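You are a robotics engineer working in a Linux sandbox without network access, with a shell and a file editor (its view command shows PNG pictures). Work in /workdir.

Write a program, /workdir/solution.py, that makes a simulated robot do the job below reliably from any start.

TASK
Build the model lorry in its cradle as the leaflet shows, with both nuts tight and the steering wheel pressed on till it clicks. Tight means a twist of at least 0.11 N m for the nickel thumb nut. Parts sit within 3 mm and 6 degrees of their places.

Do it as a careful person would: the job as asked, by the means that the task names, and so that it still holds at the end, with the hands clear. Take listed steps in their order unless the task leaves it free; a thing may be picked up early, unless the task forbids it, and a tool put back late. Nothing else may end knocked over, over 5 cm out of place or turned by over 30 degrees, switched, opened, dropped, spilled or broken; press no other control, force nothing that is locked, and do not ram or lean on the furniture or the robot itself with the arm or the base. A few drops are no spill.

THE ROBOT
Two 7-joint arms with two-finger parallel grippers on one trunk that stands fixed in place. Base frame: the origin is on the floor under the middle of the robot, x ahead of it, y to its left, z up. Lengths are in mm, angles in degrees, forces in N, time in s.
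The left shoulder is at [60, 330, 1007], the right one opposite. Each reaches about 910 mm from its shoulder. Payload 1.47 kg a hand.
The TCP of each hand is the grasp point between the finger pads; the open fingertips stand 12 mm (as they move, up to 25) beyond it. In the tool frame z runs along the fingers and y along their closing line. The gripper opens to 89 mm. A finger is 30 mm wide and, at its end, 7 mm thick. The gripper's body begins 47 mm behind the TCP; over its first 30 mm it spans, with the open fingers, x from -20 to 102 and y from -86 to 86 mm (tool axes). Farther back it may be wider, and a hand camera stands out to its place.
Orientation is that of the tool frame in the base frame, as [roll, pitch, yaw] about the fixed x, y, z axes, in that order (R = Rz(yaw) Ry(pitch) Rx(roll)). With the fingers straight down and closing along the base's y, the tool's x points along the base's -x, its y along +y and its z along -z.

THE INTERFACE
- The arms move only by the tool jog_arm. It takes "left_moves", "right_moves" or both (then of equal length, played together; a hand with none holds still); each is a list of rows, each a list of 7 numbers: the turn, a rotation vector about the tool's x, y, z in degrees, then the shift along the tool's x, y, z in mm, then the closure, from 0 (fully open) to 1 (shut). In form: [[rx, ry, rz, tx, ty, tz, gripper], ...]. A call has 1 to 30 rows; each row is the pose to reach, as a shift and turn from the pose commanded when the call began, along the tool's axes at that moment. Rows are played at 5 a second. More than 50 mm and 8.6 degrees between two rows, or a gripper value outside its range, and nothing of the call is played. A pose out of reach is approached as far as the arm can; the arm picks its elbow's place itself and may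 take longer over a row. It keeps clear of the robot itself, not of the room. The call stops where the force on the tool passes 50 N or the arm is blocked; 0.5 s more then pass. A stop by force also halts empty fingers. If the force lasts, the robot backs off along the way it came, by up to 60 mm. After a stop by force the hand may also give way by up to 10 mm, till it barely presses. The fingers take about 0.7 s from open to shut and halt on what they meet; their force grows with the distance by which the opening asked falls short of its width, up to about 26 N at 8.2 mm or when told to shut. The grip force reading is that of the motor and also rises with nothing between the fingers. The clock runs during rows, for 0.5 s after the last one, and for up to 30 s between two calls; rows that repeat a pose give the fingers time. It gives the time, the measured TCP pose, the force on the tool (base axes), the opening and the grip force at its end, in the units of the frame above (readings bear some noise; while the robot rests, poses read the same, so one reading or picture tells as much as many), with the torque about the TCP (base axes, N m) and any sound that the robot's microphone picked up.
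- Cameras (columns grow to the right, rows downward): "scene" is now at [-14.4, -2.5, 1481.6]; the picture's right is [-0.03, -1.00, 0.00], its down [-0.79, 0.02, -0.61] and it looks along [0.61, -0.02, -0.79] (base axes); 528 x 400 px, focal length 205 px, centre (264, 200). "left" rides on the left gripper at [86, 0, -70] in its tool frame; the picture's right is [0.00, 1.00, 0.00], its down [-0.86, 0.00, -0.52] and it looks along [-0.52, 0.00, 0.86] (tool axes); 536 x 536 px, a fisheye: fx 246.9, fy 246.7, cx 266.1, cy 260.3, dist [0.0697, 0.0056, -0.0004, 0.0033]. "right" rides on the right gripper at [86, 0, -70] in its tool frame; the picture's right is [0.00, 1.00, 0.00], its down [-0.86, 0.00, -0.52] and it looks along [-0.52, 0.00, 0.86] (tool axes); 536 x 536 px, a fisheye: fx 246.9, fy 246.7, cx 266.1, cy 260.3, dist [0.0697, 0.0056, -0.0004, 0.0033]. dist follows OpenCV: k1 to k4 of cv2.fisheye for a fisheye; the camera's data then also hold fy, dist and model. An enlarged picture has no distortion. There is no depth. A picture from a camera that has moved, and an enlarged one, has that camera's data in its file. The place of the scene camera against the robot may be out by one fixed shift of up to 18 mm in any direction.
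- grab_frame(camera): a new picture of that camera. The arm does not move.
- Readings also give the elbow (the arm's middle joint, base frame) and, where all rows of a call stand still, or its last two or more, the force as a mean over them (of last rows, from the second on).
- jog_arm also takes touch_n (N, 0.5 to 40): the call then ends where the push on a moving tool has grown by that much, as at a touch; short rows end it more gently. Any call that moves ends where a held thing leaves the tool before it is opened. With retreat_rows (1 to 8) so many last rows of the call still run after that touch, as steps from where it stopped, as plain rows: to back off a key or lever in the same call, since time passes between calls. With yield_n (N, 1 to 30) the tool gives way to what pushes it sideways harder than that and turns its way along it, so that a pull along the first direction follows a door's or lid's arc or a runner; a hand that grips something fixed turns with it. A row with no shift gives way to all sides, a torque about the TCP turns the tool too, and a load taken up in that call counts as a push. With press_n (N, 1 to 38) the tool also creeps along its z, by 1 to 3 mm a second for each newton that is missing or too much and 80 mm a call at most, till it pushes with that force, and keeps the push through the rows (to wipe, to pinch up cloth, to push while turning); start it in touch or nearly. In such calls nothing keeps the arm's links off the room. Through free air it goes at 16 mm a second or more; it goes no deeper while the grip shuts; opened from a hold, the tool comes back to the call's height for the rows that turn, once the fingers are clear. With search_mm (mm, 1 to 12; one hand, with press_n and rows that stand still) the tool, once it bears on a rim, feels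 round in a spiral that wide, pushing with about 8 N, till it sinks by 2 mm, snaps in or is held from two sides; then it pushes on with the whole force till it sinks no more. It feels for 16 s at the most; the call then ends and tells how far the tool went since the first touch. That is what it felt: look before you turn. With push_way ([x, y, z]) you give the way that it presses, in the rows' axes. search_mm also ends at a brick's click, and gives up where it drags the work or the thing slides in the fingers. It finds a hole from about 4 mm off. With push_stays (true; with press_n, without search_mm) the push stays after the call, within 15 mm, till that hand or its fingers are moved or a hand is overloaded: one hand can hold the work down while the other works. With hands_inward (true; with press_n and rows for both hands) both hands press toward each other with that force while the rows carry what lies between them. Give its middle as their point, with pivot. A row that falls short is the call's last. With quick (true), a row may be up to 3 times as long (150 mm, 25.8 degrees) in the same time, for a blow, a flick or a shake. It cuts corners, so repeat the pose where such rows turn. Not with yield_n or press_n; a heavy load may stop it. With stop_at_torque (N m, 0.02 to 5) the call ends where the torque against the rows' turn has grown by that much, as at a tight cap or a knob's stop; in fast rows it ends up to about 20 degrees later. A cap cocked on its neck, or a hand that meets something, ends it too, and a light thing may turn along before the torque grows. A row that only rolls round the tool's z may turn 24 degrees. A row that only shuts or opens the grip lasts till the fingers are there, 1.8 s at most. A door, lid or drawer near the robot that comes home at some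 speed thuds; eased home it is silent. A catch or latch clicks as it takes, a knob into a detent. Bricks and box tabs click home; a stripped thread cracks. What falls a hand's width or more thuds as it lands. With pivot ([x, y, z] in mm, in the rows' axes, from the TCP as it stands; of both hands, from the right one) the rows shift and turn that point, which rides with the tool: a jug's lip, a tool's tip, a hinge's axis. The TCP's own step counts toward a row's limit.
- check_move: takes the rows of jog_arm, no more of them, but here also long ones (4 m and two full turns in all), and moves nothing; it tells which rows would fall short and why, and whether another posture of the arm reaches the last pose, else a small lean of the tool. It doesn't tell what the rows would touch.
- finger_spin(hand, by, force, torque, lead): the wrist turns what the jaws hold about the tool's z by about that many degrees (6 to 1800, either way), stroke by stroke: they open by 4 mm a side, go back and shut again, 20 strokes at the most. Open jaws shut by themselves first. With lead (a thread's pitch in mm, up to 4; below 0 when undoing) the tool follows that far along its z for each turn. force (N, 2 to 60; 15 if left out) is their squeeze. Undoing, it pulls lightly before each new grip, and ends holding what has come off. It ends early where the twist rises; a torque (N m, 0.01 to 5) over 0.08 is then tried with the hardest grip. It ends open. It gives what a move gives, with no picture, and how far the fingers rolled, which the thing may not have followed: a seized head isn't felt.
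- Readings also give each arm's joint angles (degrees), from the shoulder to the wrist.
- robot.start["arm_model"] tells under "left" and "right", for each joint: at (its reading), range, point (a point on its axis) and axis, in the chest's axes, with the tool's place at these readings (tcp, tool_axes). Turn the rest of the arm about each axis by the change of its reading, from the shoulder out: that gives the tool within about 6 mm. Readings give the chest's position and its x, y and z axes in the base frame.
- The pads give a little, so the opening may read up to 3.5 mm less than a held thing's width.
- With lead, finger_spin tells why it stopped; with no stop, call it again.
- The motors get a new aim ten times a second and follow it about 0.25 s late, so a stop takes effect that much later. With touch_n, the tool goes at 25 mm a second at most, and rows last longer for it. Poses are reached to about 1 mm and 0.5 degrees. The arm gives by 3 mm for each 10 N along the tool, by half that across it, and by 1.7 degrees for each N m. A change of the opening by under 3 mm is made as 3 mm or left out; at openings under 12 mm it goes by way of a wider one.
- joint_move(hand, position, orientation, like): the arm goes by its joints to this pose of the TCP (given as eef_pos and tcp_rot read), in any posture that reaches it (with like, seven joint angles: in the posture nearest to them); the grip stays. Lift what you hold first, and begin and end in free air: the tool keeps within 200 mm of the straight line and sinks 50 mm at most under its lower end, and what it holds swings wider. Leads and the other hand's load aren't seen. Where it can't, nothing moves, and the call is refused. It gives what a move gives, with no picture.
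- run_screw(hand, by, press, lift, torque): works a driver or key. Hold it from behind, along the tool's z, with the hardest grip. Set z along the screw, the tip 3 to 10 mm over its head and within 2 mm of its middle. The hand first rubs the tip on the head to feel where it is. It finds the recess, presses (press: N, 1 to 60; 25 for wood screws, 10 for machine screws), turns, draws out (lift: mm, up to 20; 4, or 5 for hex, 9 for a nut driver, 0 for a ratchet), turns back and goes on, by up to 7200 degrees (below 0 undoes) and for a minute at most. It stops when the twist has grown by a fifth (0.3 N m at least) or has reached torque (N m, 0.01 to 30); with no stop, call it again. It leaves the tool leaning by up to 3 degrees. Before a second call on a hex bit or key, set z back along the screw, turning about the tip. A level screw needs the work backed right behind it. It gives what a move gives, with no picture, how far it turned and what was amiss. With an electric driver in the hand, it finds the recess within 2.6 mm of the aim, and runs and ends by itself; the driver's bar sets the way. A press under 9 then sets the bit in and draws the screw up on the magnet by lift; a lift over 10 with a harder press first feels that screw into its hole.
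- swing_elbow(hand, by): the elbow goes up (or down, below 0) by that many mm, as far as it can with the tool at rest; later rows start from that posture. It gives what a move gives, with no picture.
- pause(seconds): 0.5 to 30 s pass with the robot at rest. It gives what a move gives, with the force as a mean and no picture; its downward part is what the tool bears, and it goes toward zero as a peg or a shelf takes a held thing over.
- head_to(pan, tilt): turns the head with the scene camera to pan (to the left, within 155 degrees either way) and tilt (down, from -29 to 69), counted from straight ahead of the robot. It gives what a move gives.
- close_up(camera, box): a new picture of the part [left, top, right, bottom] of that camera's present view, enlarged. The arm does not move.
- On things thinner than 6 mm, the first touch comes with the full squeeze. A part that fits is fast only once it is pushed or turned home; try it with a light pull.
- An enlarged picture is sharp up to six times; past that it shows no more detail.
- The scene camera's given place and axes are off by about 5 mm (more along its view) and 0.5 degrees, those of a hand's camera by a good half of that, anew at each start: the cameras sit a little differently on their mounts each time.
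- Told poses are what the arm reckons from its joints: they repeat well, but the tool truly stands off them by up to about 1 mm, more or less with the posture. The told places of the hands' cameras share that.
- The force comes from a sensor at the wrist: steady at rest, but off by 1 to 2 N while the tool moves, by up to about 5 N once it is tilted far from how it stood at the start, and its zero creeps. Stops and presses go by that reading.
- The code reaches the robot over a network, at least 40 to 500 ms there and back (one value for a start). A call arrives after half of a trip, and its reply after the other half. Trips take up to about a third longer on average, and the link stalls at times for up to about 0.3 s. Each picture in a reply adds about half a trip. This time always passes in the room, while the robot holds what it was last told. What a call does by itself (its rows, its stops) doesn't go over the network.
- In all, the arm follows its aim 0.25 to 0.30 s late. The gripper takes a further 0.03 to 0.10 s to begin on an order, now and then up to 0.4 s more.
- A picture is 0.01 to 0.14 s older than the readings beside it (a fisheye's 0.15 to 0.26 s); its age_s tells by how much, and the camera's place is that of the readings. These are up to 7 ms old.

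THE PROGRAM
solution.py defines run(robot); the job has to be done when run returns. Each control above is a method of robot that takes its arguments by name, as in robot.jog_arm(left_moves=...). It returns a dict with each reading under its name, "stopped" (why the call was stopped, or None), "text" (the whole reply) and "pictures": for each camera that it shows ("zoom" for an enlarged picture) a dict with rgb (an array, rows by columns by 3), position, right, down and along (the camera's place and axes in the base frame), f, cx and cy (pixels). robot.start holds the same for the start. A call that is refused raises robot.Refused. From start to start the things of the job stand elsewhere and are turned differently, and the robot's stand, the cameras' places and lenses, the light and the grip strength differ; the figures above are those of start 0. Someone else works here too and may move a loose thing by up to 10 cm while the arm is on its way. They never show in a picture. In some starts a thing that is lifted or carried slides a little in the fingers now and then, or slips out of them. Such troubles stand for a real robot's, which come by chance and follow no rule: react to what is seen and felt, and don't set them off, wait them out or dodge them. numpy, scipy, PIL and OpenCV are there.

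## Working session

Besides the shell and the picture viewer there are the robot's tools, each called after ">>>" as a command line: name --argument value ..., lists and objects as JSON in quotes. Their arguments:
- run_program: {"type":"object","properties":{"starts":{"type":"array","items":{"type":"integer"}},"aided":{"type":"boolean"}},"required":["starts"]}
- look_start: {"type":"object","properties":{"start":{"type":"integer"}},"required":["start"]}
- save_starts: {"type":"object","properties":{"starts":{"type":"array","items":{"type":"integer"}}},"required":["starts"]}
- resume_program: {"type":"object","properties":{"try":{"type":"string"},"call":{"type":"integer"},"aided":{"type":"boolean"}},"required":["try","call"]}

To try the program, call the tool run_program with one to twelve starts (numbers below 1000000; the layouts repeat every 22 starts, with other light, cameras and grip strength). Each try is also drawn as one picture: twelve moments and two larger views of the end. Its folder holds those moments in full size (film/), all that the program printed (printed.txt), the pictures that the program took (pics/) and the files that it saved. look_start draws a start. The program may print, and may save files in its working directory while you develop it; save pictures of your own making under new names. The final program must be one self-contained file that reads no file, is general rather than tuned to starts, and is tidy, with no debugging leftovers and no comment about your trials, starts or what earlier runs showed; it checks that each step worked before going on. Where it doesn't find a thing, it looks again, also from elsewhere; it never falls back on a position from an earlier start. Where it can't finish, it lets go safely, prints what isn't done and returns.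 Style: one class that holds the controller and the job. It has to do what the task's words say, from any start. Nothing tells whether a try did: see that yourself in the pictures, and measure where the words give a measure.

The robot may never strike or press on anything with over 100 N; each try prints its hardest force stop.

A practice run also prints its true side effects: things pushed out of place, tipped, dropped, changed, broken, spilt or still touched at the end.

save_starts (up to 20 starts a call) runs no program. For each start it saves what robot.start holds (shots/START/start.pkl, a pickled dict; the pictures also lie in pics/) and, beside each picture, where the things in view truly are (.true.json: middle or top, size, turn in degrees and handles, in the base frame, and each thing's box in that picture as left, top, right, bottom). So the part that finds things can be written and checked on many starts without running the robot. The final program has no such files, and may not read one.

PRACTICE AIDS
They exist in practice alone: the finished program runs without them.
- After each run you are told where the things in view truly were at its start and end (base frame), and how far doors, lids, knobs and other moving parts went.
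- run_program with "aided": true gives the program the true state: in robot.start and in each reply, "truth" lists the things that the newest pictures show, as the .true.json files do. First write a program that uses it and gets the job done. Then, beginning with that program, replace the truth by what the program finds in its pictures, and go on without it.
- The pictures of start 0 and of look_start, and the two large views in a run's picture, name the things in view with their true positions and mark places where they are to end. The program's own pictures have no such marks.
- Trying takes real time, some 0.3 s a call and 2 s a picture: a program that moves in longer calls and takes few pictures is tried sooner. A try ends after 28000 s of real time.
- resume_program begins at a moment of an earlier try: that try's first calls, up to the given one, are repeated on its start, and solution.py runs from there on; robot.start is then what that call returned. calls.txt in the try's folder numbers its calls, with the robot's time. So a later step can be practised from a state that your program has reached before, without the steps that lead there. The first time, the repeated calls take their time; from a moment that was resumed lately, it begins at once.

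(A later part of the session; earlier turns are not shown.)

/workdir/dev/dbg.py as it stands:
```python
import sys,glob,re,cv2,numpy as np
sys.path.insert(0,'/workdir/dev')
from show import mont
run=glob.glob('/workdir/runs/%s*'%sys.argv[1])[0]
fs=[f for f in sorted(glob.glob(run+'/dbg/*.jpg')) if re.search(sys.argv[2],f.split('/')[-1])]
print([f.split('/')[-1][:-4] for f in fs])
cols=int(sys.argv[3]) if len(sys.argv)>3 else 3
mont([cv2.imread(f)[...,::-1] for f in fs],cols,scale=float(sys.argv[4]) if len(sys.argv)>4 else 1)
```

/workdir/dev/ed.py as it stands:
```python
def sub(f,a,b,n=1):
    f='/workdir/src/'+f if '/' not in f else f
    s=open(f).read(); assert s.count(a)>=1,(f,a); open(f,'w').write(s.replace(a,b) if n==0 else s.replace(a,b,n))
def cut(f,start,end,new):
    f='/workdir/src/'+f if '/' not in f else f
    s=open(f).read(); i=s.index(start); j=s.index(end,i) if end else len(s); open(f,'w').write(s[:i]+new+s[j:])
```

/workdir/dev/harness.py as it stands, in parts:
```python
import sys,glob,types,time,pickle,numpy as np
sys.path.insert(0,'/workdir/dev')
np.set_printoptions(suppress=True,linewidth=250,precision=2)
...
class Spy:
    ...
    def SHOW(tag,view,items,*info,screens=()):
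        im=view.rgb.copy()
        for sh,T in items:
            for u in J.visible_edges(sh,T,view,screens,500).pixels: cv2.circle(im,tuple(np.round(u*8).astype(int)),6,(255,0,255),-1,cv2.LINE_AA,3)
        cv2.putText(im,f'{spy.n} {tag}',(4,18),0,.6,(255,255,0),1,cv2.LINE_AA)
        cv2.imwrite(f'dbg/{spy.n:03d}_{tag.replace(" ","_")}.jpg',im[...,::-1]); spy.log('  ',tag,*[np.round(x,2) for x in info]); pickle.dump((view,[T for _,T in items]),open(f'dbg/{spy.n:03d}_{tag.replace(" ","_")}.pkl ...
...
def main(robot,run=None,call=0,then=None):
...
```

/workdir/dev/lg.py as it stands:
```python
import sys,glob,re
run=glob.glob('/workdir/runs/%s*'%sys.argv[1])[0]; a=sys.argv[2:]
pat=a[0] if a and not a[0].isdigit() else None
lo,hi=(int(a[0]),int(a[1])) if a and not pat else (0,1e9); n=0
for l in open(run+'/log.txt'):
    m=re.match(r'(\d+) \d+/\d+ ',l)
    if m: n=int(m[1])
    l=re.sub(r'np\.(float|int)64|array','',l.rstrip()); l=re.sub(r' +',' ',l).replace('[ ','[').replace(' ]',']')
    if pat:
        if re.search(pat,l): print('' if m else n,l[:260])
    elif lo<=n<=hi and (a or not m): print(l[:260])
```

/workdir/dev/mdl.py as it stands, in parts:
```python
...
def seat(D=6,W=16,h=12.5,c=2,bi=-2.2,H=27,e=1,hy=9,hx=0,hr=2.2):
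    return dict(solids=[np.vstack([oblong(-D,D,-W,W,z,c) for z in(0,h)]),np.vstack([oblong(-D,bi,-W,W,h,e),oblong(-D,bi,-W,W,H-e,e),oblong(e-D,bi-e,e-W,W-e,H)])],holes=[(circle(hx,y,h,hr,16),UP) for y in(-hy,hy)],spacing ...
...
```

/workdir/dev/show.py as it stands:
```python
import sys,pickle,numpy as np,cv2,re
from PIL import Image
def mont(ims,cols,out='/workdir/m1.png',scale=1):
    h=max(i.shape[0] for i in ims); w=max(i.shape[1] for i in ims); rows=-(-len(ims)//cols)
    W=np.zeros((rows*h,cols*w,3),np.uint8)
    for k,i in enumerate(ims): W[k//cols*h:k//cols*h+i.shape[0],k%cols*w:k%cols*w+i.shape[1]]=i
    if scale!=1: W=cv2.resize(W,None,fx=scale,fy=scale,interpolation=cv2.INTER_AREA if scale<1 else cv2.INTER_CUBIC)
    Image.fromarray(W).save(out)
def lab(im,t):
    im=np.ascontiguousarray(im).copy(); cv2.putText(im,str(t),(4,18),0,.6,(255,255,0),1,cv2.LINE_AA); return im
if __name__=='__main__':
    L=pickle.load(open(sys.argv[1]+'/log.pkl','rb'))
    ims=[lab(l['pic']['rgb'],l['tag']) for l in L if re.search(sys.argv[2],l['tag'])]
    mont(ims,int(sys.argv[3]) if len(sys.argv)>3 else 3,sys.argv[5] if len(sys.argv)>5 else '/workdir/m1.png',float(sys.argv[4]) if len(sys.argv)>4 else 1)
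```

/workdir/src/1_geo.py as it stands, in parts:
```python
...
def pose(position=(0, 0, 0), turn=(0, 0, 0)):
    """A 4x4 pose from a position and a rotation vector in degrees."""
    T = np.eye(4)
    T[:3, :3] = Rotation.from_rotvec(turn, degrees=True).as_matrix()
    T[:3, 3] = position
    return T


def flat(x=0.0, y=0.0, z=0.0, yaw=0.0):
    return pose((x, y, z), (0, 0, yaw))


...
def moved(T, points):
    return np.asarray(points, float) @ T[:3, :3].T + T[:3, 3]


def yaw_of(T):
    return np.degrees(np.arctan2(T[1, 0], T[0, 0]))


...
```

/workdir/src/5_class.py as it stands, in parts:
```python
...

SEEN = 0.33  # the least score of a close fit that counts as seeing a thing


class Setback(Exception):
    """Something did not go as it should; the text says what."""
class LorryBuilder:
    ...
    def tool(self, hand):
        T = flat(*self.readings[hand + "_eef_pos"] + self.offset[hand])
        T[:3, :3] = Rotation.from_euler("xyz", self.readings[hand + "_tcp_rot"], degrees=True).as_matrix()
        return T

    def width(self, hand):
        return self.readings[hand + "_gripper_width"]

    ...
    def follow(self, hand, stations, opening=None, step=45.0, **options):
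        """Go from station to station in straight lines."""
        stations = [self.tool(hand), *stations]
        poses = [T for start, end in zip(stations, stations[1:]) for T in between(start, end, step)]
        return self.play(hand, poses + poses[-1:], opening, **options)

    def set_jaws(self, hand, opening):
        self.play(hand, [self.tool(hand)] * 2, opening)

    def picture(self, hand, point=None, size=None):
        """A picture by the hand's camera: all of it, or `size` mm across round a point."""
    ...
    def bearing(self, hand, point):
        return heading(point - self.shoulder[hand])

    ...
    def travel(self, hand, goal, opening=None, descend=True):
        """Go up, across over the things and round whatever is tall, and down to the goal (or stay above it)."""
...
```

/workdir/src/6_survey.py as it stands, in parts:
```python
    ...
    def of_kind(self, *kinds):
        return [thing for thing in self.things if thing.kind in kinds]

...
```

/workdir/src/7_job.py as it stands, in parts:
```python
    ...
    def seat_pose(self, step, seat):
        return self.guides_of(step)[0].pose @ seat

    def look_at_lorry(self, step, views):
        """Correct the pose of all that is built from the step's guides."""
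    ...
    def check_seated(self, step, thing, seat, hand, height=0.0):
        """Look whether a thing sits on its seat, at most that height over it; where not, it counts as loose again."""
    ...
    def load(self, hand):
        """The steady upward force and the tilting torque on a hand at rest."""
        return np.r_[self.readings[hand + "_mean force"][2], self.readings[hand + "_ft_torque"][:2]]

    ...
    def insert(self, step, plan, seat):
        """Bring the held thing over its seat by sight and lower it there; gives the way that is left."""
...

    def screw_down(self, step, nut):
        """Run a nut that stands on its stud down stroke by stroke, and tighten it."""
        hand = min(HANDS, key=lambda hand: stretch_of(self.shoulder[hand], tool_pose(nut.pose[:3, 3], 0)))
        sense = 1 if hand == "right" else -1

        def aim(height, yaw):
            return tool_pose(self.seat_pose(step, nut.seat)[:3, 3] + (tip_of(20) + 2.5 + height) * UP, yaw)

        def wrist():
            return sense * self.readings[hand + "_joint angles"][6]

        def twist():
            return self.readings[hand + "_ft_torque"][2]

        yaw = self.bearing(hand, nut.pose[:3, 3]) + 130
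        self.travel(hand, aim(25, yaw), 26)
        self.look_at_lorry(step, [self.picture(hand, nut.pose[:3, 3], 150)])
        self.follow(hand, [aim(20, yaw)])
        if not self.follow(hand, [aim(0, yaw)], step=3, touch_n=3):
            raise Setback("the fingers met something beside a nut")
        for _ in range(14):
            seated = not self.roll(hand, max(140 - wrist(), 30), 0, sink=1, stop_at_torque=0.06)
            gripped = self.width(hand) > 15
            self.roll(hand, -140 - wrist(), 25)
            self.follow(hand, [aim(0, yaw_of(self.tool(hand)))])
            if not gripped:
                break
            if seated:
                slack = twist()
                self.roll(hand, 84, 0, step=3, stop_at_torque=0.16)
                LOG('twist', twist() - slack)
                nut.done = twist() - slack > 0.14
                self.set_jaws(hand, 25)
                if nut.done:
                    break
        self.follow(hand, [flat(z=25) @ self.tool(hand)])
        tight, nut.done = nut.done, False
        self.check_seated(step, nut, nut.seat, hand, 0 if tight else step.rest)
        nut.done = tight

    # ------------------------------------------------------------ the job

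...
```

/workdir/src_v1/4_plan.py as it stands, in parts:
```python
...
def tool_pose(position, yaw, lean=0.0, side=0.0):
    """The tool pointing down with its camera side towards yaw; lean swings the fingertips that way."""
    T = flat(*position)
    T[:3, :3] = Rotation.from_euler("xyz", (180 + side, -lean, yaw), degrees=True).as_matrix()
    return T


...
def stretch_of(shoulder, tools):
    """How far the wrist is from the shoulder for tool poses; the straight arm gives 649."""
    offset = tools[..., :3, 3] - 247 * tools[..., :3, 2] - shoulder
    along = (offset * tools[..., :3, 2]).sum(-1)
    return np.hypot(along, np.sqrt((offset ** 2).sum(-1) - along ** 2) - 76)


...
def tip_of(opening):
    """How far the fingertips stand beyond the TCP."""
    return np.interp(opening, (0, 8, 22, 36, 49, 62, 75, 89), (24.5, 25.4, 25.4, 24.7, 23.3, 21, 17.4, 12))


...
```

>>> resume_program --try "025_start12" --call 212 --aided true

```text
start 12: the program ran to its end; ended at 503 s after 56 calls; force stops 0; side effects: none; picture: runs/029_start12/film.png
truly, at the start (base frame, mm): wheel set middle [360.0, 33.0, 759.0], turned -158.0 degrees; wheel set middle [495.0, 72.0, 759.0], turned -42.0 degrees; wheel set middle [433.0, 89.0, 759.0], turned -130.0 degrees; lorry chassis middle [486.0, -80.0, 767.0], turned -45.0 degrees; brass radiator middle [584.0, -79.0, 757.0], turned -67.0 degrees; teal bonnet middle [726.0, 56.0, 755.0], turned 63.0 degrees; red seat middle [606.0, 179.0, 753.0], turned 33.0 degrees; cream cab middle [578.0, 333.0, 769.0], turned 102.0 degrees; teal cab roof middle [542.0, 218.0, 747.0], turned -131.0 degrees; load bed middle [734.0, -256.0, 753.0], turned -71.0 degrees; side board middle [782.0, -149.0, 758.0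], turned -47.0 degrees; side board middle [808.0, -124.0, 758.0], turned -47.0 degrees; end board middle [835.0, -99.0, 758.0], turned -47.0 degrees; end board middle [861.0, -75.0, 758.0], turned -47.0 degrees; steering wheel middle [676.0, 140.0, 744.0], turned -20.0 degrees; nickel thumb nut middle [641.0, -133.0, 745.0], turned 142.0 degrees
truly, at the end (base frame, mm): wheel set middle [645.0, -34.0, 769.0], turned -46.0 degrees; wheel set middle [675.0, -65.0, 769.0], turned -45.0 degrees; wheel set middle [579.0, 33.0, 769.0], turned -45.0 degrees; lorry chassis middle [627.0, -16.0, 789.0], turned -46.0 degrees; brass radiator middle [584.0, -79.0, 757.0], turned -67.0 degrees; teal bonnet middle [726.0, 56.0, 755.0], turned 63.0 degrees; red seat middle [606.0, 179.0, 753.0], turned 33.0 degrees; cream cab middle [578.0, 333.0, 769.0], turned 102.0 degrees; teal cab roof middle [542.0, 218.0, 747.0], turned -131.0 degrees; load bed middle [660.0, -50.0, 798.0], turned -46.0 degrees; side board middle [782.0, -149.0, 758.0], turned -47.0 degrees; side board middle [808.0, -124.0, 758.0], turned -47.0 degrees; end board middle [835.0, -99.0, 758.0], turned -47.0 degrees; end board middle [861.0, -75.0, 758.0], turned -47.0 degrees; steering wheel middle [676.0, 140.0, 744.0], turned -20.0 degrees; nickel thumb nut middle [641.0, -133.0, 745.0], turned 142.0 degrees
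200 25 {} 822.6 -59.8 0.0 [0.0, -0.1, -0.5] 25.0 False None False
0 25 {} 820.2 -59.5 0.0 [0.1, -0.1, -0.6] 25.0 False None False
-200 25 {} 820.2 140.4 -0.01 [0.4, -0.3, -0.4] 25.0 False None [-43.0, 22.0]
220 0 {} 820.3 -80.0 -0.01 [-1.8, -1.6, -0.6] 19.9 False None False
-220 25 {} 820.1 140.5 0.0 [-0.2, -0.1, -0.4] 25.0 False None [-44.0, 161.0]
0 0 {} 820.3 140.2 0.0 [-0.3, -0.5, -0.5] 19.9 False None False
6 0 {} 820.2 134.4 0.0 [-0.2, -0.4, -0.7] 19.9 False None [-45.0, 155.0]
6 0 {} 820.2 128.5 0.01 [0.0, 0.1, -0.7] 19.9 False None [-45.0, 149.0]
6 0 {} 819.9 122.6 0.0 [-0.1, 0.1, -0.4] 19.9 False None [-45.0, 143.0]
6 0 {} 819.9 116.3 0.0 [0.4, -0.1, -0.4] 19.9 False None [-45.0, 137.0]
6 0 {} 819.9 110.4 0.0 [0.3, 0.1, -0.4] 19.9 False None [-45.0, 131.0]
6 0 {} 819.9 104.4 0.02 [1.0, 0.5, -0.5] 19.9 False None [-45.0, 125.0]
6 0 {} 819.9 98.5 0.02 [0.2, -0.3, -0.5] 19.9 False None [-46.0, 119.0]
6 0 {} 819.8 92.4 0.06 [0.2, -0.3, -0.5] 19.9 False None [-46.0, 113.0]
6 0 {} 819.8 86.5 0.06 [0.4, -0.3, -0.6] 19.9 False None [-46.0, 107.0]
6 0 {} 819.8 80.5 0.07 [0.4, -0.5, -0.3] 19.9 False None [-46.0, 101.0]
6 0 {} 819.8 74.5 0.07 [0.1, -0.2, -0.7] 19.9 False None [-46.0, 95.0]
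6 0 {} 819.8 68.6 0.09 [-0.2, -0.4, -0.7] 19.9 False None [-46.0, 89.0]
6 0 {} 819.9 62.5 0.09 [-0.4, -1.8, -0.4] 19.9 False None [-46.0, 83.0]
6 0 {} 819.9 56.6 0.1 [0.1, -0.7, -0.8] 19.9 False None [-46.0, 77.0]
6 0 {} 820.0 50.5 0.08 [0.8, -0.3, -0.7] 19.9 False None [-46.0, 74.0]
6 0 {} 819.9 44.6 0.06 [0.0, -0.1, -0.7] 19.9 False None [-46.0, 73.0]
6 0 {} 820.2 38.6 0.05 [1.3, 0.7, -0.7] 19.5 False None [-46.0, 73.0]
6 0 {} 820.2 32.5 0.14 [0.0, 0.3, -0.7] 19.5 False None [-46.0, 70.0]
6 0 {} 820.2 26.6 0.1 [0.2, -0.1, -0.5] 19.9 False None [-46.0, 65.0]
6 0 {} 820.2 20.4 0.15 [0.1, -0.3, -0.6] 19.9 False None [-46.0, 65.0]
6 0 {} 820.2 14.5 0.12 [0.0, -1.2, -0.7] 19.9 False None [-46.0, 65.0]
6 0 {} 820.2 8.7 0.16 [-0.1, -0.3, -0.6] 19.5 False None [-46.0, 65.0]
0 25 {} 820.2 8.1 0.0 [0.1, -0.2, -0.6] 25.0 False None [-46.0, 65.0]
0 25 {} 845.2 8.1 -0.01 [0.0, -0.2, -0.8] 25.0 False None [-46.0, 65.0]
```

```bash
cd /workdir; cat > solution.py <<'EOF'
import numpy as np
def run(robot):
    def nut():
        r=robot.close_up(camera='right',box=[200,200,340,380])
        return [(t.get('yaw',t.get('turn'))) for t in r['truth'] if ('nut' in t['name'] or 'bed' in t['name']) and t['centre'][2]>780]
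    def roll(a,o,step=22,look=False,dz=0,say=True,**k):
        rows=[[0,0,float(t),0,0,dz,1-o/89] for t in np.linspace(0,a,int(abs(a)/step)+2)]
        r=robot.jog_arm(right_moves=rows,**k)
        if say: print(a,k,r['right_eef_pos'][2],r['right_tcp_rot'][2],r['right_ft_torque'][2],(r['stopped'] or '')[11:18],r.get('heard'),look and nut())
        return r
    roll(200,25,say=0)
    roll(0,25,dz=2,say=0)
    roll(-200,25,say=0)
    roll(220,0,say=0)
    roll(-220,25,say=0)
    for k in (0.06,0.06,0.09,0.09,0.12,0.12,0.12,0.15,0.15,0.15,0.18,0.18,0.21,0.21,0.24):
        roll(0,0,say=0)
        r=roll(42,0,1.5,stop_at_torque=k,look=True)
        roll(-(140-r['right_tcp_rot'][2])%-360,25,say=0)
    roll(0,25,dz=-25,look=True)
EOF
```

```text
(no output)
```

>>> resume_program --try "025_start12" --call 212 --aided true

```text
start 12: the program ran to its end; ended at 570 s after 67 calls; force stops 0; side effects: none; picture: runs/030_start12/film.png
truly, at the start (base frame, mm): wheel set middle [360.0, 33.0, 759.0], turned -158.0 degrees; wheel set middle [495.0, 72.0, 759.0], turned -42.0 degrees; wheel set middle [433.0, 89.0, 759.0], turned -130.0 degrees; lorry chassis middle [486.0, -80.0, 767.0], turned -45.0 degrees; brass radiator middle [584.0, -79.0, 757.0], turned -67.0 degrees; teal bonnet middle [726.0, 56.0, 755.0], turned 63.0 degrees; red seat middle [606.0, 179.0, 753.0], turned 33.0 degrees; cream cab middle [578.0, 333.0, 769.0], turned 102.0 degrees; teal cab roof middle [542.0, 218.0, 747.0], turned -131.0 degrees; load bed middle [734.0, -256.0, 753.0], turned -71.0 degrees; side board middle [782.0, -149.0, 758.0], turned -47.0 degrees; side board middle [808.0, -124.0, 758.0], turned -47.0 degrees; end board middle [835.0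, -99.0, 758.0], turned -47.0 degrees; end board middle [861.0, -75.0, 758.0], turned -47.0 degrees; steering wheel middle [676.0, 140.0, 744.0], turned -20.0 degrees; nickel thumb nut middle [641.0, -133.0, 745.0], turned 142.0 degrees
truly, at the end (base frame, mm): wheel set middle [645.0, -35.0, 769.0], turned -45.0 degrees; wheel set middle [675.0, -66.0, 769.0], turned -45.0 degrees; wheel set middle [580.0, 32.0, 769.0], turned -45.0 degrees; lorry chassis middle [626.0, -17.0, 789.0], turned -45.0 degrees; brass radiator middle [584.0, -79.0, 757.0], turned -67.0 degrees; teal bonnet middle [726.0, 56.0, 755.0], turned 63.0 degrees; red seat middle [606.0, 179.0, 753.0], turned 33.0 degrees; cream cab middle [578.0, 333.0, 769.0], turned 102.0 degrees; teal cab roof middle [542.0, 218.0, 747.0], turned -131.0 degrees; load bed middle [660.0, -51.0, 798.0], turned -45.0 degrees; side board middle [782.0, -149.0, 758.0], turned -47.0 degrees; side board middle [808.0, -124.0, 758.0], turned -47.0 degrees; steering wheel middle [676.0, 140.0, 744.0], turned -20.0 degrees; nickel thumb nut middle [641.0, -133.0, 745.0], turned 142.0 degrees; nickel thumb nut middle [642.0, -33.0, 800.0], turned 56.0 degrees; board holder middle [821.0, -112.0, 746.0], turned -47.0 degrees
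42 {'stop_at_torque': 0.06} 820.2 98.5 0.03  None [-45.0, 119.0]
42 {'stop_at_torque': 0.06} 820.2 137.7 -0.03 row 4 ( None [-45.0, 117.0]
42 {'stop_at_torque': 0.09} 820.2 133.1 -0.02 row 7 ( None [-45.0, 110.0]
42 {'stop_at_torque': 0.09} 820.2 138.7 -0.05 row 4 ( None [-44.0, 109.0]
42 {'stop_at_torque': 0.12} 820.2 134.6 0.01 row 6 ( None [-45.0, 103.0]
42 {'stop_at_torque': 0.12} 820.1 134.7 -0.03 row 6 ( None [-45.0, 99.0]
42 {'stop_at_torque': 0.12} 820.1 138.9 -0.05 row 4 ( None [-44.0, 100.0]
42 {'stop_at_torque': 0.15} 820.2 135.0 -0.03 row 6 ( None [-45.0, 99.0]
42 {'stop_at_torque': 0.15} 820.2 134.3 -0.04 row 6 ( None [-45.0, 98.0]
42 {'stop_at_torque': 0.15} 820.4 133.3 -0.03 row 7 ( None [-45.0, 98.0]
42 {'stop_at_torque': 0.18} 820.5 129.4 -0.03 row 9 ( None [-45.0, 96.0]
42 {'stop_at_torque': 0.18} 820.5 126.5 -0.03 row 12  None [-45.0, 95.0]
42 {'stop_at_torque': 0.21} 820.4 98.5 0.13  None [-46.0, 91.0]
42 {'stop_at_torque': 0.21} 820.1 98.2 0.18  None [-46.0, 66.0]
42 {'stop_at_torque': 0.24} 820.1 97.7 0.09  None [-46.0, 55.0]
0 {} 845.1 139.7 -0.01  None [-45.0, 56.0]
```

```bash
cd /workdir; cat > /tmp/e.py <<'EOF'
import sys; sys.path.insert(0,'/workdir/dev')
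from ed import *
cut('7_job.py','    def screw_down(','    # ------------------------------------------------------------ the job','''    def screw_down(self, step, nut):
        """Run a nut that stands on its stud down stroke by stroke, and turn it on till it resists a test twist."""
        hand = min(HANDS, key=lambda hand: stretch_of(self.shoulder[hand], tool_pose(nut.pose[:3, 3], 0)))
        sense = 1 if hand == "right" else -1

        def aim(height, yaw):
            return tool_pose(self.seat_pose(step, nut.seat)[:3, 3] + (tip_of(20) + height) * UP, yaw)

        def stroke(angle, height, **options):
            self.roll(hand, -140 - sense * self.readings[hand + "_joint angles"][6], 25)
            self.follow(hand, [aim(floor + height, yaw_of(self.tool(hand)))])
            return self.roll(hand, angle, 0, **options)

        yaw = self.bearing(hand, nut.pose[:3, 3]) + 130
        self.travel(hand, aim(27, yaw), 26)
        self.look_at_lorry(step, [self.picture(hand, nut.pose[:3, 3], 150)])
        self.follow(hand, [aim(22, yaw)])
        if not self.follow(hand, [aim(3, yaw)], step=3, touch_n=3):
            raise Setback("the fingers met something beside a nut")
        self.follow(hand, [aim(-2, yaw)], step=1, touch_n=2)
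        floor, tight = (self.tool(hand) - aim(0, yaw))[2, 3], False
        LOG('floor', floor)
        self.follow(hand, [aim(floor + 2, yaw)])
        for _ in range(14):
            if not stroke(280, 2, sink=1, stop_at_torque=0.06):
                stroke(60, 1, step=3, stop_at_torque=FIRM_TWIST)
                tight = not stroke(45, 1, step=3, stop_at_torque=TEST_TWIST)
            if tight or self.width(hand) < 15:
                break
        self.set_jaws(hand, 25)
        self.follow(hand, [flat(z=25) @ self.tool(hand)])
        self.check_seated(step, nut, nut.seat, hand, 0 if tight else step.rest)
        nut.done = tight

''')
sub('5_class.py','''as seeing a thing
''','''as seeing a thing
FIRM_TWIST, TEST_TWIST = 0.24, 0.15  # N m: the most that a nut is turned with, and what it must then resist
''')
EOF
python3 /tmp/e.py
ls runs/025_start12/*.pkl | head -5;  cat > solution.py <<'EOF'
import sys; sys.path.insert(0,'/workdir/dev')
import harness
def run(robot): harness.main(robot,'023_start12',164)
EOF
```

```text
runs/025_start12/state_164.pkl
runs/025_start12/state_181.pkl
runs/025_start12/state_186.pkl
runs/025_start12/state_250.pkl
runs/025_start12/state_328.pkl
```

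>>> resume_program --try "023_start12" --call 164

```text
start 12: the program ran to its end; ended at 1505 s after 709 calls; force stops 0; side effects: none; picture: runs/031_start12/film.png
truly, at the start (base frame, mm): wheel set middle [360.0, 33.0, 759.0], turned -158.0 degrees; wheel set middle [495.0, 72.0, 759.0], turned -42.0 degrees; wheel set middle [433.0, 89.0, 759.0], turned -130.0 degrees; lorry chassis middle [486.0, -80.0, 767.0], turned -45.0 degrees; brass radiator middle [584.0, -79.0, 757.0], turned -67.0 degrees; teal bonnet middle [726.0, 56.0, 755.0], turned 63.0 degrees; red seat middle [606.0, 179.0, 753.0], turned 33.0 degrees; cream cab middle [578.0, 333.0, 769.0], turned 102.0 degrees; teal cab roof middle [542.0, 218.0, 747.0], turned -131.0 degrees; load bed middle [734.0, -256.0, 753.0], turned -71.0 degrees; side board middle [782.0, -149.0, 758.0], turned -47.0 degrees; side board middle [808.0, -124.0, 758.0], turned -47.0 degrees; end board middle [835.0, -99.0, 758.0], turned -47.0 degrees; end board middle [861.0, -75.0, 758.0], turned -47.0 degrees; steering wheel middle [676.0, 140.0, 744.0], turned -20.0 degrees; nickel thumb nut middle [641.0, -133.0, 745.0], turned 142.0 degrees
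truly, at the end (base frame, mm): wheel set middle [647.0, -35.0, 769.0], turned -45.0 degrees; wheel set middle [677.0, -66.0, 769.0], turned -45.0 degrees; wheel set middle [580.0, 31.0, 769.0], turned -45.0 degrees; lorry chassis middle [629.0, -17.0, 789.0], turned -45.0 degrees; brass radiator middle [562.0, 50.0, 802.0], turned 135.0 degrees; teal bonnet middle [580.0, 33.0, 800.0], turned 135.0 degrees; red seat middle [616.0, -4.0, 798.0], turned -45.0 degrees; cream cab middle [608.0, 3.0, 808.0], turned 134.0 degrees; teal cab roof middle [609.0, 3.0, 838.0], turned -46.0 degrees; load bed middle [663.0, -51.0, 798.0], turned -44.0 degrees; side board middle [681.0, -32.0, 809.0], turned -44.0 degrees; side board middle [644.0, -69.0, 809.0], turned -44.0 degrees; end board middle [629.0, -18.0, 808.0], turned -134.0 degrees; end board middle [700.0, -87.0, 809.0], turned -134.0 degrees; steering wheel middle [602.0, 10.0, 812.0], turned 54.0 degrees; nickel thumb nut middle [681.0, -69.0, 800.0], turned -172.0 degrees
Setback: the nut is not seen in the fingers.
Setback: the nut is not seen in the fingers.
Setback: the nut is not seen in the fingers.
Setback: the roof does not sit right.
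Setback: the roof does not sit right.
Setback: the roof does not sit right.
Setback: the roof does not sit right.
Setback: the roof does not sit right.
Setback: the roof does not sit right.
Setback: the roof does not sit right.
```

```bash
cd /workdir; python3 dev/lg.py 031_start12 'SETB|placed|floor|down|press|SLID|hand nut|side \(' | cut -c1-150 | head -70
```

```text
171  hand nut [0.69 0.69] [0.22 0.32 0.03] [0. 0. -0.]
174  hand nut [0.5 0.61] [-0.04 -0.03 0.14] [0. 0.04 0.]
178  hand nut [0.52 0.59] [-0.05 0.02 0.1] [0. 0.03 -0.]
183 down 0.2 [-0.1 -0.46 5.82]
185  placed nut [0.49 0.52 0.51 0.52] [-0.34 1.34 2.18] [-0.14 -0.03 -0.01] 1.4 2.21
193 floor 0.9202881434770234
226  placed nut [0.71 0.71 0.58 0.54] [-0.35 -0.32 -0.37] [0.2 -0.44 0.02] 0.52 -0.29
235  hand nut [0.18 0.18] [0.21 0.26 0.] [0. -0. -0.]
235 SETBACK the nut is not seen in the fingers
238  hand nut [0.53 0.61] [-0.09 0.24 0.01] [0. 0.05 -0.]
251  hand nut [0.18 0.18] [0.29 0.27 0.] [0. -0. -0.]
251 SETBACK the nut is not seen in the fingers
254  hand nut [0.51 0.6] [-0.01 0.3 0.09] [0. 0.06 -0.]
267  hand nut [0.25 0.25] [-0.49 0.18 0.] [0. -0. -0.]
267 SETBACK the nut is not seen in the fingers
270  hand nut [0.52 0.56] [-0.06 0.3 0.1] [0. 0.05 -0.]
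276 side (0, 1) 0.9
289  hand nut [0.29 0.29] [-0.26 0.31 0.] [0. 0. -0.]
292  hand nut [0.49 0.64] [-0.12 0.02 0.06] [0. 0.08 -0.]
296  hand nut [0.55 0.66] [-0.07 0.08 0.1] [0. 0.09 0.]
301 down -0.2 [0.11 0.22 5.35]
303  placed nut [0.29 0.54 0.55 0.54] [-1.1 0.78 3.63] [-0.09 0.03 0.02] 1.35 3.64
311 floor 1.1922937886928366
344  placed nut [0.71 0.72 0.57 0.33] [-0.36 0.39 -0.38] [-0.06 -0.46 0.05] 0.56 -0.3
356  apparent 3.52 SLID
363 down -0.3 [0.92 -0.35 0.03]
365  placed end board [0.8 0.8 0.79 0.78] [-0.24 1.06 -0.1] [0.2 -0.1 -0.02] 1.05 -0.06
382 down -0.0 [-0.4 0.1 0.27]
384  placed end board [0.65 0.65 0.64 0.62] [-0.21 -0.22 -0.03] [0.3 -0.06 0.29] 0.37 -0.0
404 side (1, 0) 14.5
407 side (0, 1) 14.6
411 side (0, -1) 14.3
415 side (1, 1) 14.4
419 side (1, -1) 14.3
423 side (-1, 0) 14.1
426 down 14.3 [-0.82 -0.81 14.63]
429  apparent 1.29 SLID
440 down 0.7 [-0.04 0.67 0.98]
442  placed side board [0.79 0.51 0.79 0.76] [-0.18 0.18 -0.04] [0.07 0.13 -0.1] 0.22 0.07
463 down 0.2 [0.18 -0.13 0.52]
465  placed side board [0.8 0.8 0.8 0.8] [0.37 0.01 0.22] [0.1 0.11 0.08] 0.4 0.31
482 down 0.5 [0.23 0.29 0.76]
484  placed seat [0.77 0.77 0.76 0.73] [0.06 -0.17 0.5] [0.09 -0.28 -0.09] 0.19 0.55
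502 down -0.2 [0.25 0.27 0.11]
504  placed bonnet [0.77 0.78 0.77 0.75] [-0.16 -0.66 -0.62] [-0.59 -0.06 -0.14] 0.5 -0.44
526 down -0.8 [0.29 0.47 -0.5]
528  placed radiator [0.75 0.75 0.75 0.68] [0.05 -0.59 0.3] [0.11 -0.79 0.25] 0.77 0.41
551 side (0, -1) 3.6
554 side (-1, 0) 4.2
555 down 0.4 [-1.08 0.15 2.74]
 556 503/1041 jog_a l 10 {'press_n': 20, 'push_way': [0.003490651415223732, 1.227316859253591e-16, 0.9999939076577904]} [606.0, 6.8, 830.5] [-179.8, -
556 press 20 snap
558  placed steering wheel [0.8 0.41 0.79 0.35] [0.11 -0.19 0.01] [0.06 0.12 -0.] 0.23 0.03
577 down -0.3 [-0.18 0.44 -0.01]
579  placed cab [0.71 0.62 0.7 0.7] [0.65 0.15 -0.54] [0.12 0.11 -0.41] 0.73 -0.46
599 side (0, 1) 2.0
603 side (-1, 0) 2.2
607 side (-1, 1) 2.1
610 down 2.0 [-0.75 -0.63 2.25]
612  placed roof [0.55 0.61 0.61 0.61] [-0.17 0.51 2.63] [0.74 -0.43 0.5] 0.46 3.11
612 SETBACK the roof does not sit right
633 side (0, -1) 1.8
637 side (1, 0) 1.8
641 side (1, -1) 1.8
644 down 2.0 [2.02 -1.87 2.31]
657 side (1, 0) 1.5
661 side (1, 1) 1.7
665 side (0, 1) 1.3
668 down 1.6 [-0.01 -0.74 1.91]
670  placed roof [0.6 0.7 0.7 0.69] [-0.62 0.99 2.33] [0.28 0.17 -0.22] 1.11 2.52
```

```bash
cd /workdir; python3 dev/lg.py 031_start12 590 612 | cut -c1-200; python3 dev/dbg.py 031_start12 '^(5[89].|61.|670)_.*(roof|lorry)' 4 0.75
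```

```text
590 546/1101 jog_a l 18 [637.7, 34.0, 875.9] [180.0, 0.0, -135.3] w 44.1 F [-0.4, -0.9, -0.2] [169, -62, -110, 71, -57, 82, -82]
 apparent 0.36
 hand roof [0.48 0.52] [-0.18 -0.2 0.7] [-0. 0.66 0.01]
 lorry 0.58 [0.48 0.98 -0.2] [-0.03 0. 0.09]
error [-32.21 -29.73] [0.56 -0.49 -0.07]
592 547/1103 jog_a l 2 [637.7, 33.9, 875.9] [180.0, 0.0, -135.3] w 44.1 F [-0.5, -0.3, -0.5] [169, -62, -110, 71, -57, 82, -82]
593 548/1105 jog_a l 6 [605.4, 3.5, 868.8] [179.9, 0.7, -135.3] w 44.1 F [-0.6, -0.4, -0.2] [170, -61, -109, 76, -58, 80, -76]
 apparent 0.07
 hand roof [0.49 0.49] [-0.06 0.06 0.03] [-0. -0.06 0.]
 lorry 0.54 [-0.02 -0.05 0.02] [-0.07 0.04 0.]
error [-0.15 0.43] [-0.05 -0.05 -0.1]
595 550/1107 jog_a l 2 [605.5, 3.5, 866.5] [179.9, 0.7, -135.3] w 44.1 F [-0.5, -0.5, -0.5] [170, -62, -109, 77, -58, 80, -76]
hover [-0.25 0.43] [-0.1 -0.05 -0.13]
596 552/1110 jog_a l 12 {'touch_n': 2} [605.5, 3.8, 858.2] [179.9, 0.7, -135.3] w 44.1 F [-0.3, -0.4, 0.6] [170, -62, -110, 77, -58, 80, -76] stopped in row 12 (left hand): the force on the tool chang
597 554/1112 jog_a l 3 [605.5, 3.7, 858.1] [-180.0, 0.6, -135.3] w 44.1 F [-0.4, -0.4, 2.3] [170, -62, -110, 77, -58, 79, -76]
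step 2.0 2.2 [-0.07 0.]
598 556/1113 jog_a l 3 [605.5, 3.5, 858.1] [-180.0, 0.6, -135.3] w 44.1 F [-0.9, -0.2, 4.0] [170, -62, -110, 77, -58, 79, -76]
step 2.0 4.1 [-0.06 0.03]
599 557/1114 jog_a l 2 [605.1, 4.7, 858.8] [179.9, 0.7, -135.3] w 44.1 F [-0.4, -0.6, -0.5] [170, -62, -110, 77, -58, 80, -76]
side (0, 1) 2.0
600 560/1115 jog_a l 4 {'touch_n': 2} [605.5, 4.4, 858.4] [179.9, 0.7, -135.3] w 44.1 F [-0.4, -0.2, 0.3] [170, -62, -110, 77, -58, 80, -76] stopped in row 4 (left hand): the force on the tool changed
601 562/1117 jog_a l 3 [605.5, 4.3, 858.3] [-180.0, 0.6, -135.3] w 44.1 F [-0.6, -0.3, 2.0] [170, -62, -110, 77, -58, 79, -76]
step 2.2 2.1 [-0.08 0.]
602 564/1118 jog_a l 3 [605.5, 4.0, 858.3] [-180.0, 0.6, -135.3] w 44.1 F [-0.8, -0.1, 3.9] [170, -62, -110, 77, -58, 79, -76]
step 2.2 4.2 [-0.08 0.04]
603 565/1119 jog_a l 2 [604.5, 3.3, 858.7] [179.9, 0.7, -135.3] w 44.1 F [-0.1, -0.4, -0.3] [170, -62, -110, 77, -58, 80, -76]
side (-1, 0) 2.2
604 566/1121 jog_a l 4 {'touch_n': 2} [604.6, 3.1, 858.3] [179.9, 0.7, -135.3] w 44.1 F [-0.1, -0.3, 0.4] [170, -62, -110, 77, -59, 80, -76] stopped in row 4 (left hand): the force on the tool changed
605 568/1122 jog_a l 3 [604.6, 3.0, 858.2] [-180.0, 0.6, -135.3] w 44.1 F [-0.3, -0.1, 2.2] [170, -62, -110, 77, -59, 79, -76]
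step 2.1 2.0 [-0.07 0.04]
606 570/1124 jog_a l 3 [604.5, 2.8, 858.2] [-180.0, 0.6, -135.3] w 44.1 F [-0.7, -0.2, 3.8] [170, -62, -110, 77, -58, 79, -76]
step 2.1 4.1 [-0.04 0.07]
607 572/1125 jog_a l 2 [604.3, 3.8, 858.5] [179.9, 0.7, -135.3] w 44.1 F [-0.3, -0.5, -0.6] [170, -62, -110, 78, -58, 80, -76]
side (-1, 1) 2.1
608 574/1126 jog_a l 4 {'touch_n': 2} [604.6, 3.5, 858.1] [179.9, 0.7, -135.3] w 44.1 F [-0.2, -0.5, 0.5] [170, -62, -110, 78, -59, 80, -76] stopped in row 4 (left hand): the force on the tool changed
609 576/1128 jog_a l 3 [604.7, 3.4, 858.0] [-180.0, 0.6, -135.3] w 44.1 F [-0.2, -0.3, 1.7] [170, -62, -110, 78, -59, 79, -76]
step 1.9 2.1 [-0.07 0.05]
610 578/1129 jog_a l 3 [604.5, 3.3, 858.1] [-180.0, 0.6, -135.3] w 44.1 F [-0.5, -0.1, 3.9] [170, -62, -110, 78, -59, 79, -76]
step 2.0 4.1 [-0.08 0.1]
down 2.0 [-0.75 -0.63 2.25]
611 580/1131 jog_a l 2 [604.5, 3.3, 858.2] [179.9, 0.6, -135.3] w 51.9 F [-0.3, -0.4, -0.2] [170, -62, -110, 78, -59, 80, -76]
612 580/1132 jog_a l 2 [604.7, 3.8, 879.5] [-180.0, 0.6, -135.2] w 51.9 F [-0.4, -0.5, -0.1] [170, -61, -108, 76, -58, 82, -76]
 lorry 0.55 [-0.95 -0.1 -0.46] [-0.03 0.03 -0.17]
 placed roof [0.55 0.61 0.61 0.61] [-0.17 0.51 2.63] [0.74 -0.43 0.5] 0.46 3.11
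SETBACK the roof does not sit right
['580_lorry', '583_refit_roof', '588_hand_roof', '591_hand_roof', '591_lorry', '594_hand_roof', '594_lorry', '613_lorry', '613_placed_roof', '617_refit_roof']
```

View /workdir/m1.png

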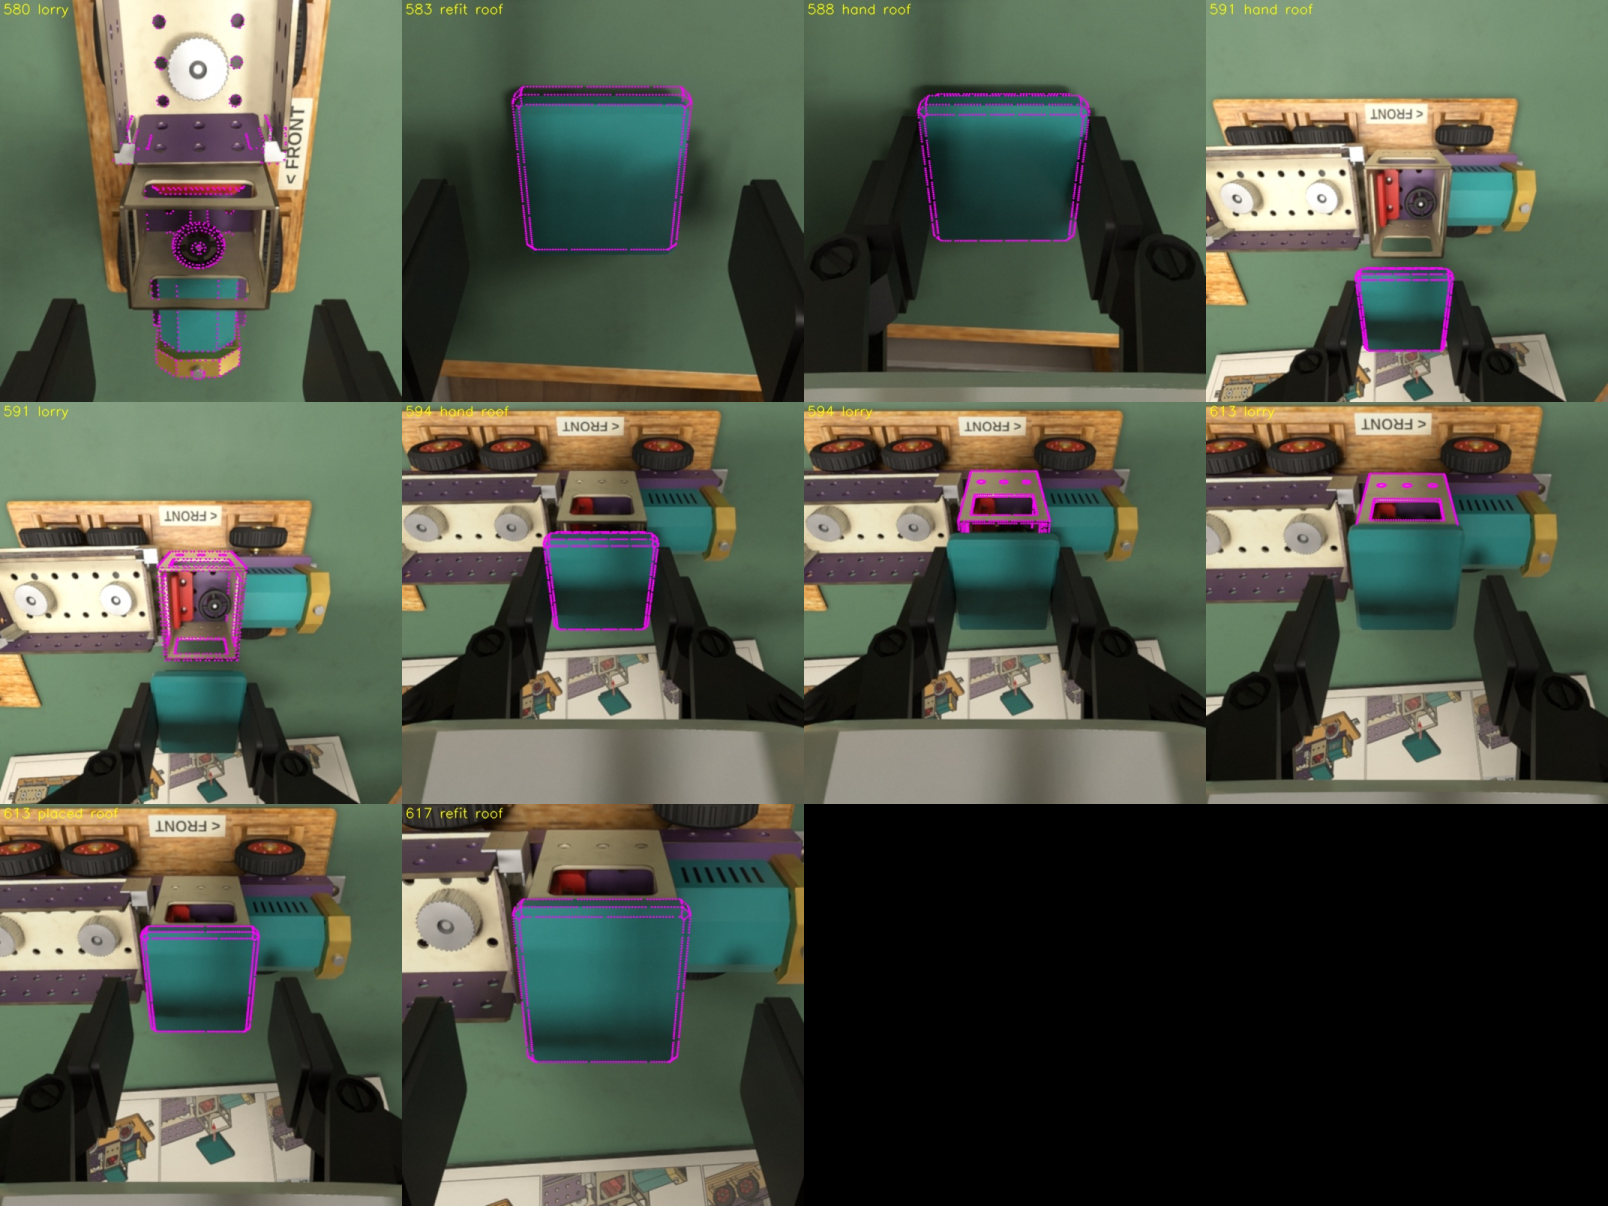

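```bash
cd /workdir; ls start0/pics shots/12 shots/12/pics; python3 -c "
import json,glob
for f in glob.glob('shots/12/pics/*.true.json')[:1]:
    d=json.load(open(f)); d=d if isinstance(d,list) else d.get('things',d)
    for t in d:
        if 'roof' in str(t) or 'cab' in str(t): print(t)
"; ls runs/031_start12/film
```

```text
shots/12:
pics
start.pkl

shots/12/pics:
000_left.json
000_left.png
000_left.true.json
000_right.json
000_right.png
000_right.true.json
000_scene.json
000_scene.png
000_scene.true.json

start0/pics:
000_left.json
000_left.png
000_right.json
000_right.png
000_scene.json
000_scene.png
{'name': 'cream cab', 'centre': [578.0, 333.0, 769.0], 'size': [40.0, 48.0, 58.0], 'yaw': 102.0, 'tilt': 0, 'foot_top_z': [740.0, 798.0], 'box': [191, 169, 206, 190]}
{'name': 'teal cab roof', 'centre': [542.0, 218.0, 747.0], 'size': [44.0, 52.0, 14.0], 'yaw': -131.0, 'tilt': 0, 'foot_top_z': [740.0, 754.0], 'box': [219, 187, 237, 202]}
00_335s.png
01_398s.png
02_446s.png
03_525s.png
04_583s.png
05_687s.png
06_765s.png
07_894s.png
08_994s.png
09_1164s.png
10_1292s.png
11_1505s.png
```

View /workdir/runs/031_start12/film.png

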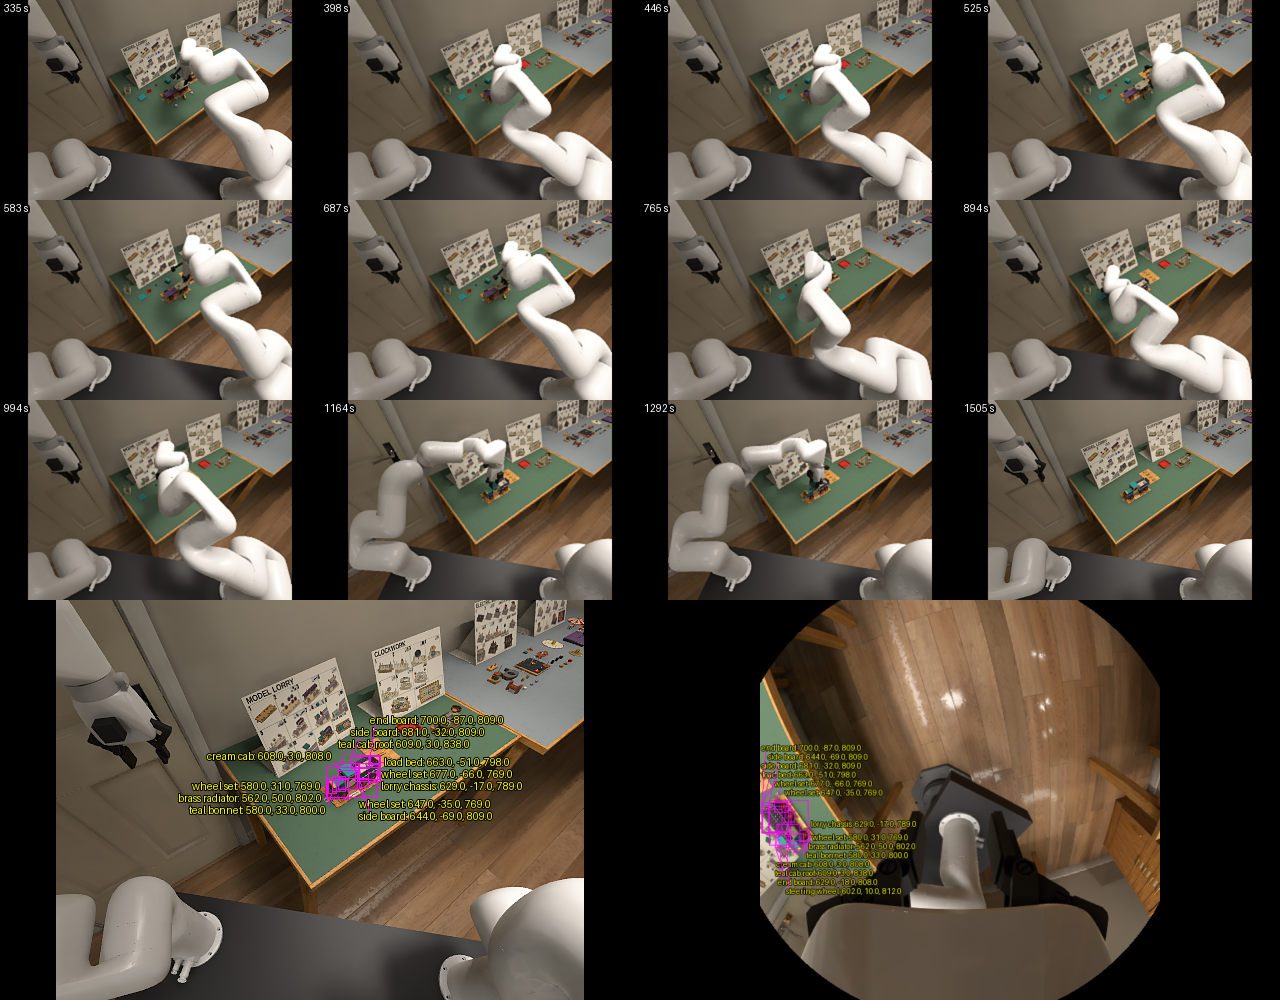

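```bash
cd /workdir; ls runs/031_start12/*.pkl | tail -9 | xargs -n1 basename | tr '\n' ' '; cat > solution.py <<'EOF'
import sys; sys.path.insert(0,'/workdir/dev')
import harness, numpy as np
def then(J,b,x):
    roof=b.of_kind(J.ROOF)[0]; p=J.moved(roof.pose,(0,0,7))
    T=J.tool_pose((0,0,0),225,-52); cam=T@J.CAMERA_MOUNT
    T[:3,3]=p-190*cam[:3,2]-cam[:3,3]
    b.travel('left',T,89)
    v=b.picture('left',p,90); J.SHOW('side',v,[]); J.SHOW('side2',v,[(J.ROOF.shape,roof.pose)])
def run(robot): harness.main(robot,'031_start12',613,then)
EOF
```

```text
state_721.pkl state_740.pkl state_758.pkl state_778.pkl state_793.pkl state_812.pkl state_827.pkl state_846.pkl state_861.pkl 
```

```bash
cd /workdir; python3 dev/lg.py 031_start12 612 616 | cut -c1-100
```

```text
612 580/1132 jog_a l 2 [604.7, 3.8, 879.5] [-180.0, 0.6, -135.2] w 51.9 F [-0.4, -0.5, -0.1] [170, -
 lorry 0.55 [-0.95 -0.1 -0.46] [-0.03 0.03 -0.17]
 placed roof [0.55 0.61 0.61 0.61] [-0.17 0.51 2.63] [0.74 -0.43 0.5] 0.46 3.11
SETBACK the roof does not sit right
614 582/1134 jog_a l 2 [604.6, 2.9, 919.7] [-180.0, 0.6, -135.3] w 51.9 F [-0.3, -0.7, -0.3] [171, -
plan roof ('left', 'c7.4 w44', 'tip', ([0. , 0. , 9.38]), ([-90., -0., 0.]), 'goal 0 room 4.2')
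615 583/1136 jog_a l 2 [604.8, 3.3, 919.4] [179.9, 0.6, -135.3] w 51.9 F [-0.5, -0.7, -0.1] [171, -5
616 583/1137 jog_a l 5 [606.3, 5.4, 882.4] [179.8, -0.4, -135.3] w 67.9 F [-0.4, -0.8, -0.2] [170, -
 refit roof [0.65] [0.5 0.22 0.11] -0.09
plan roof ('left', 'c7.4 w44', 'tip', ([0. , 0. , 9.38]), ([-90., -0., 0.]), 'goal 0 room 4.4')
```

```bash
cd /workdir; sed -i 's/,613,/,614,/' solution.py; ls runs/031_start12/state_614.pkl
```

```text
runs/031_start12/state_614.pkl
```

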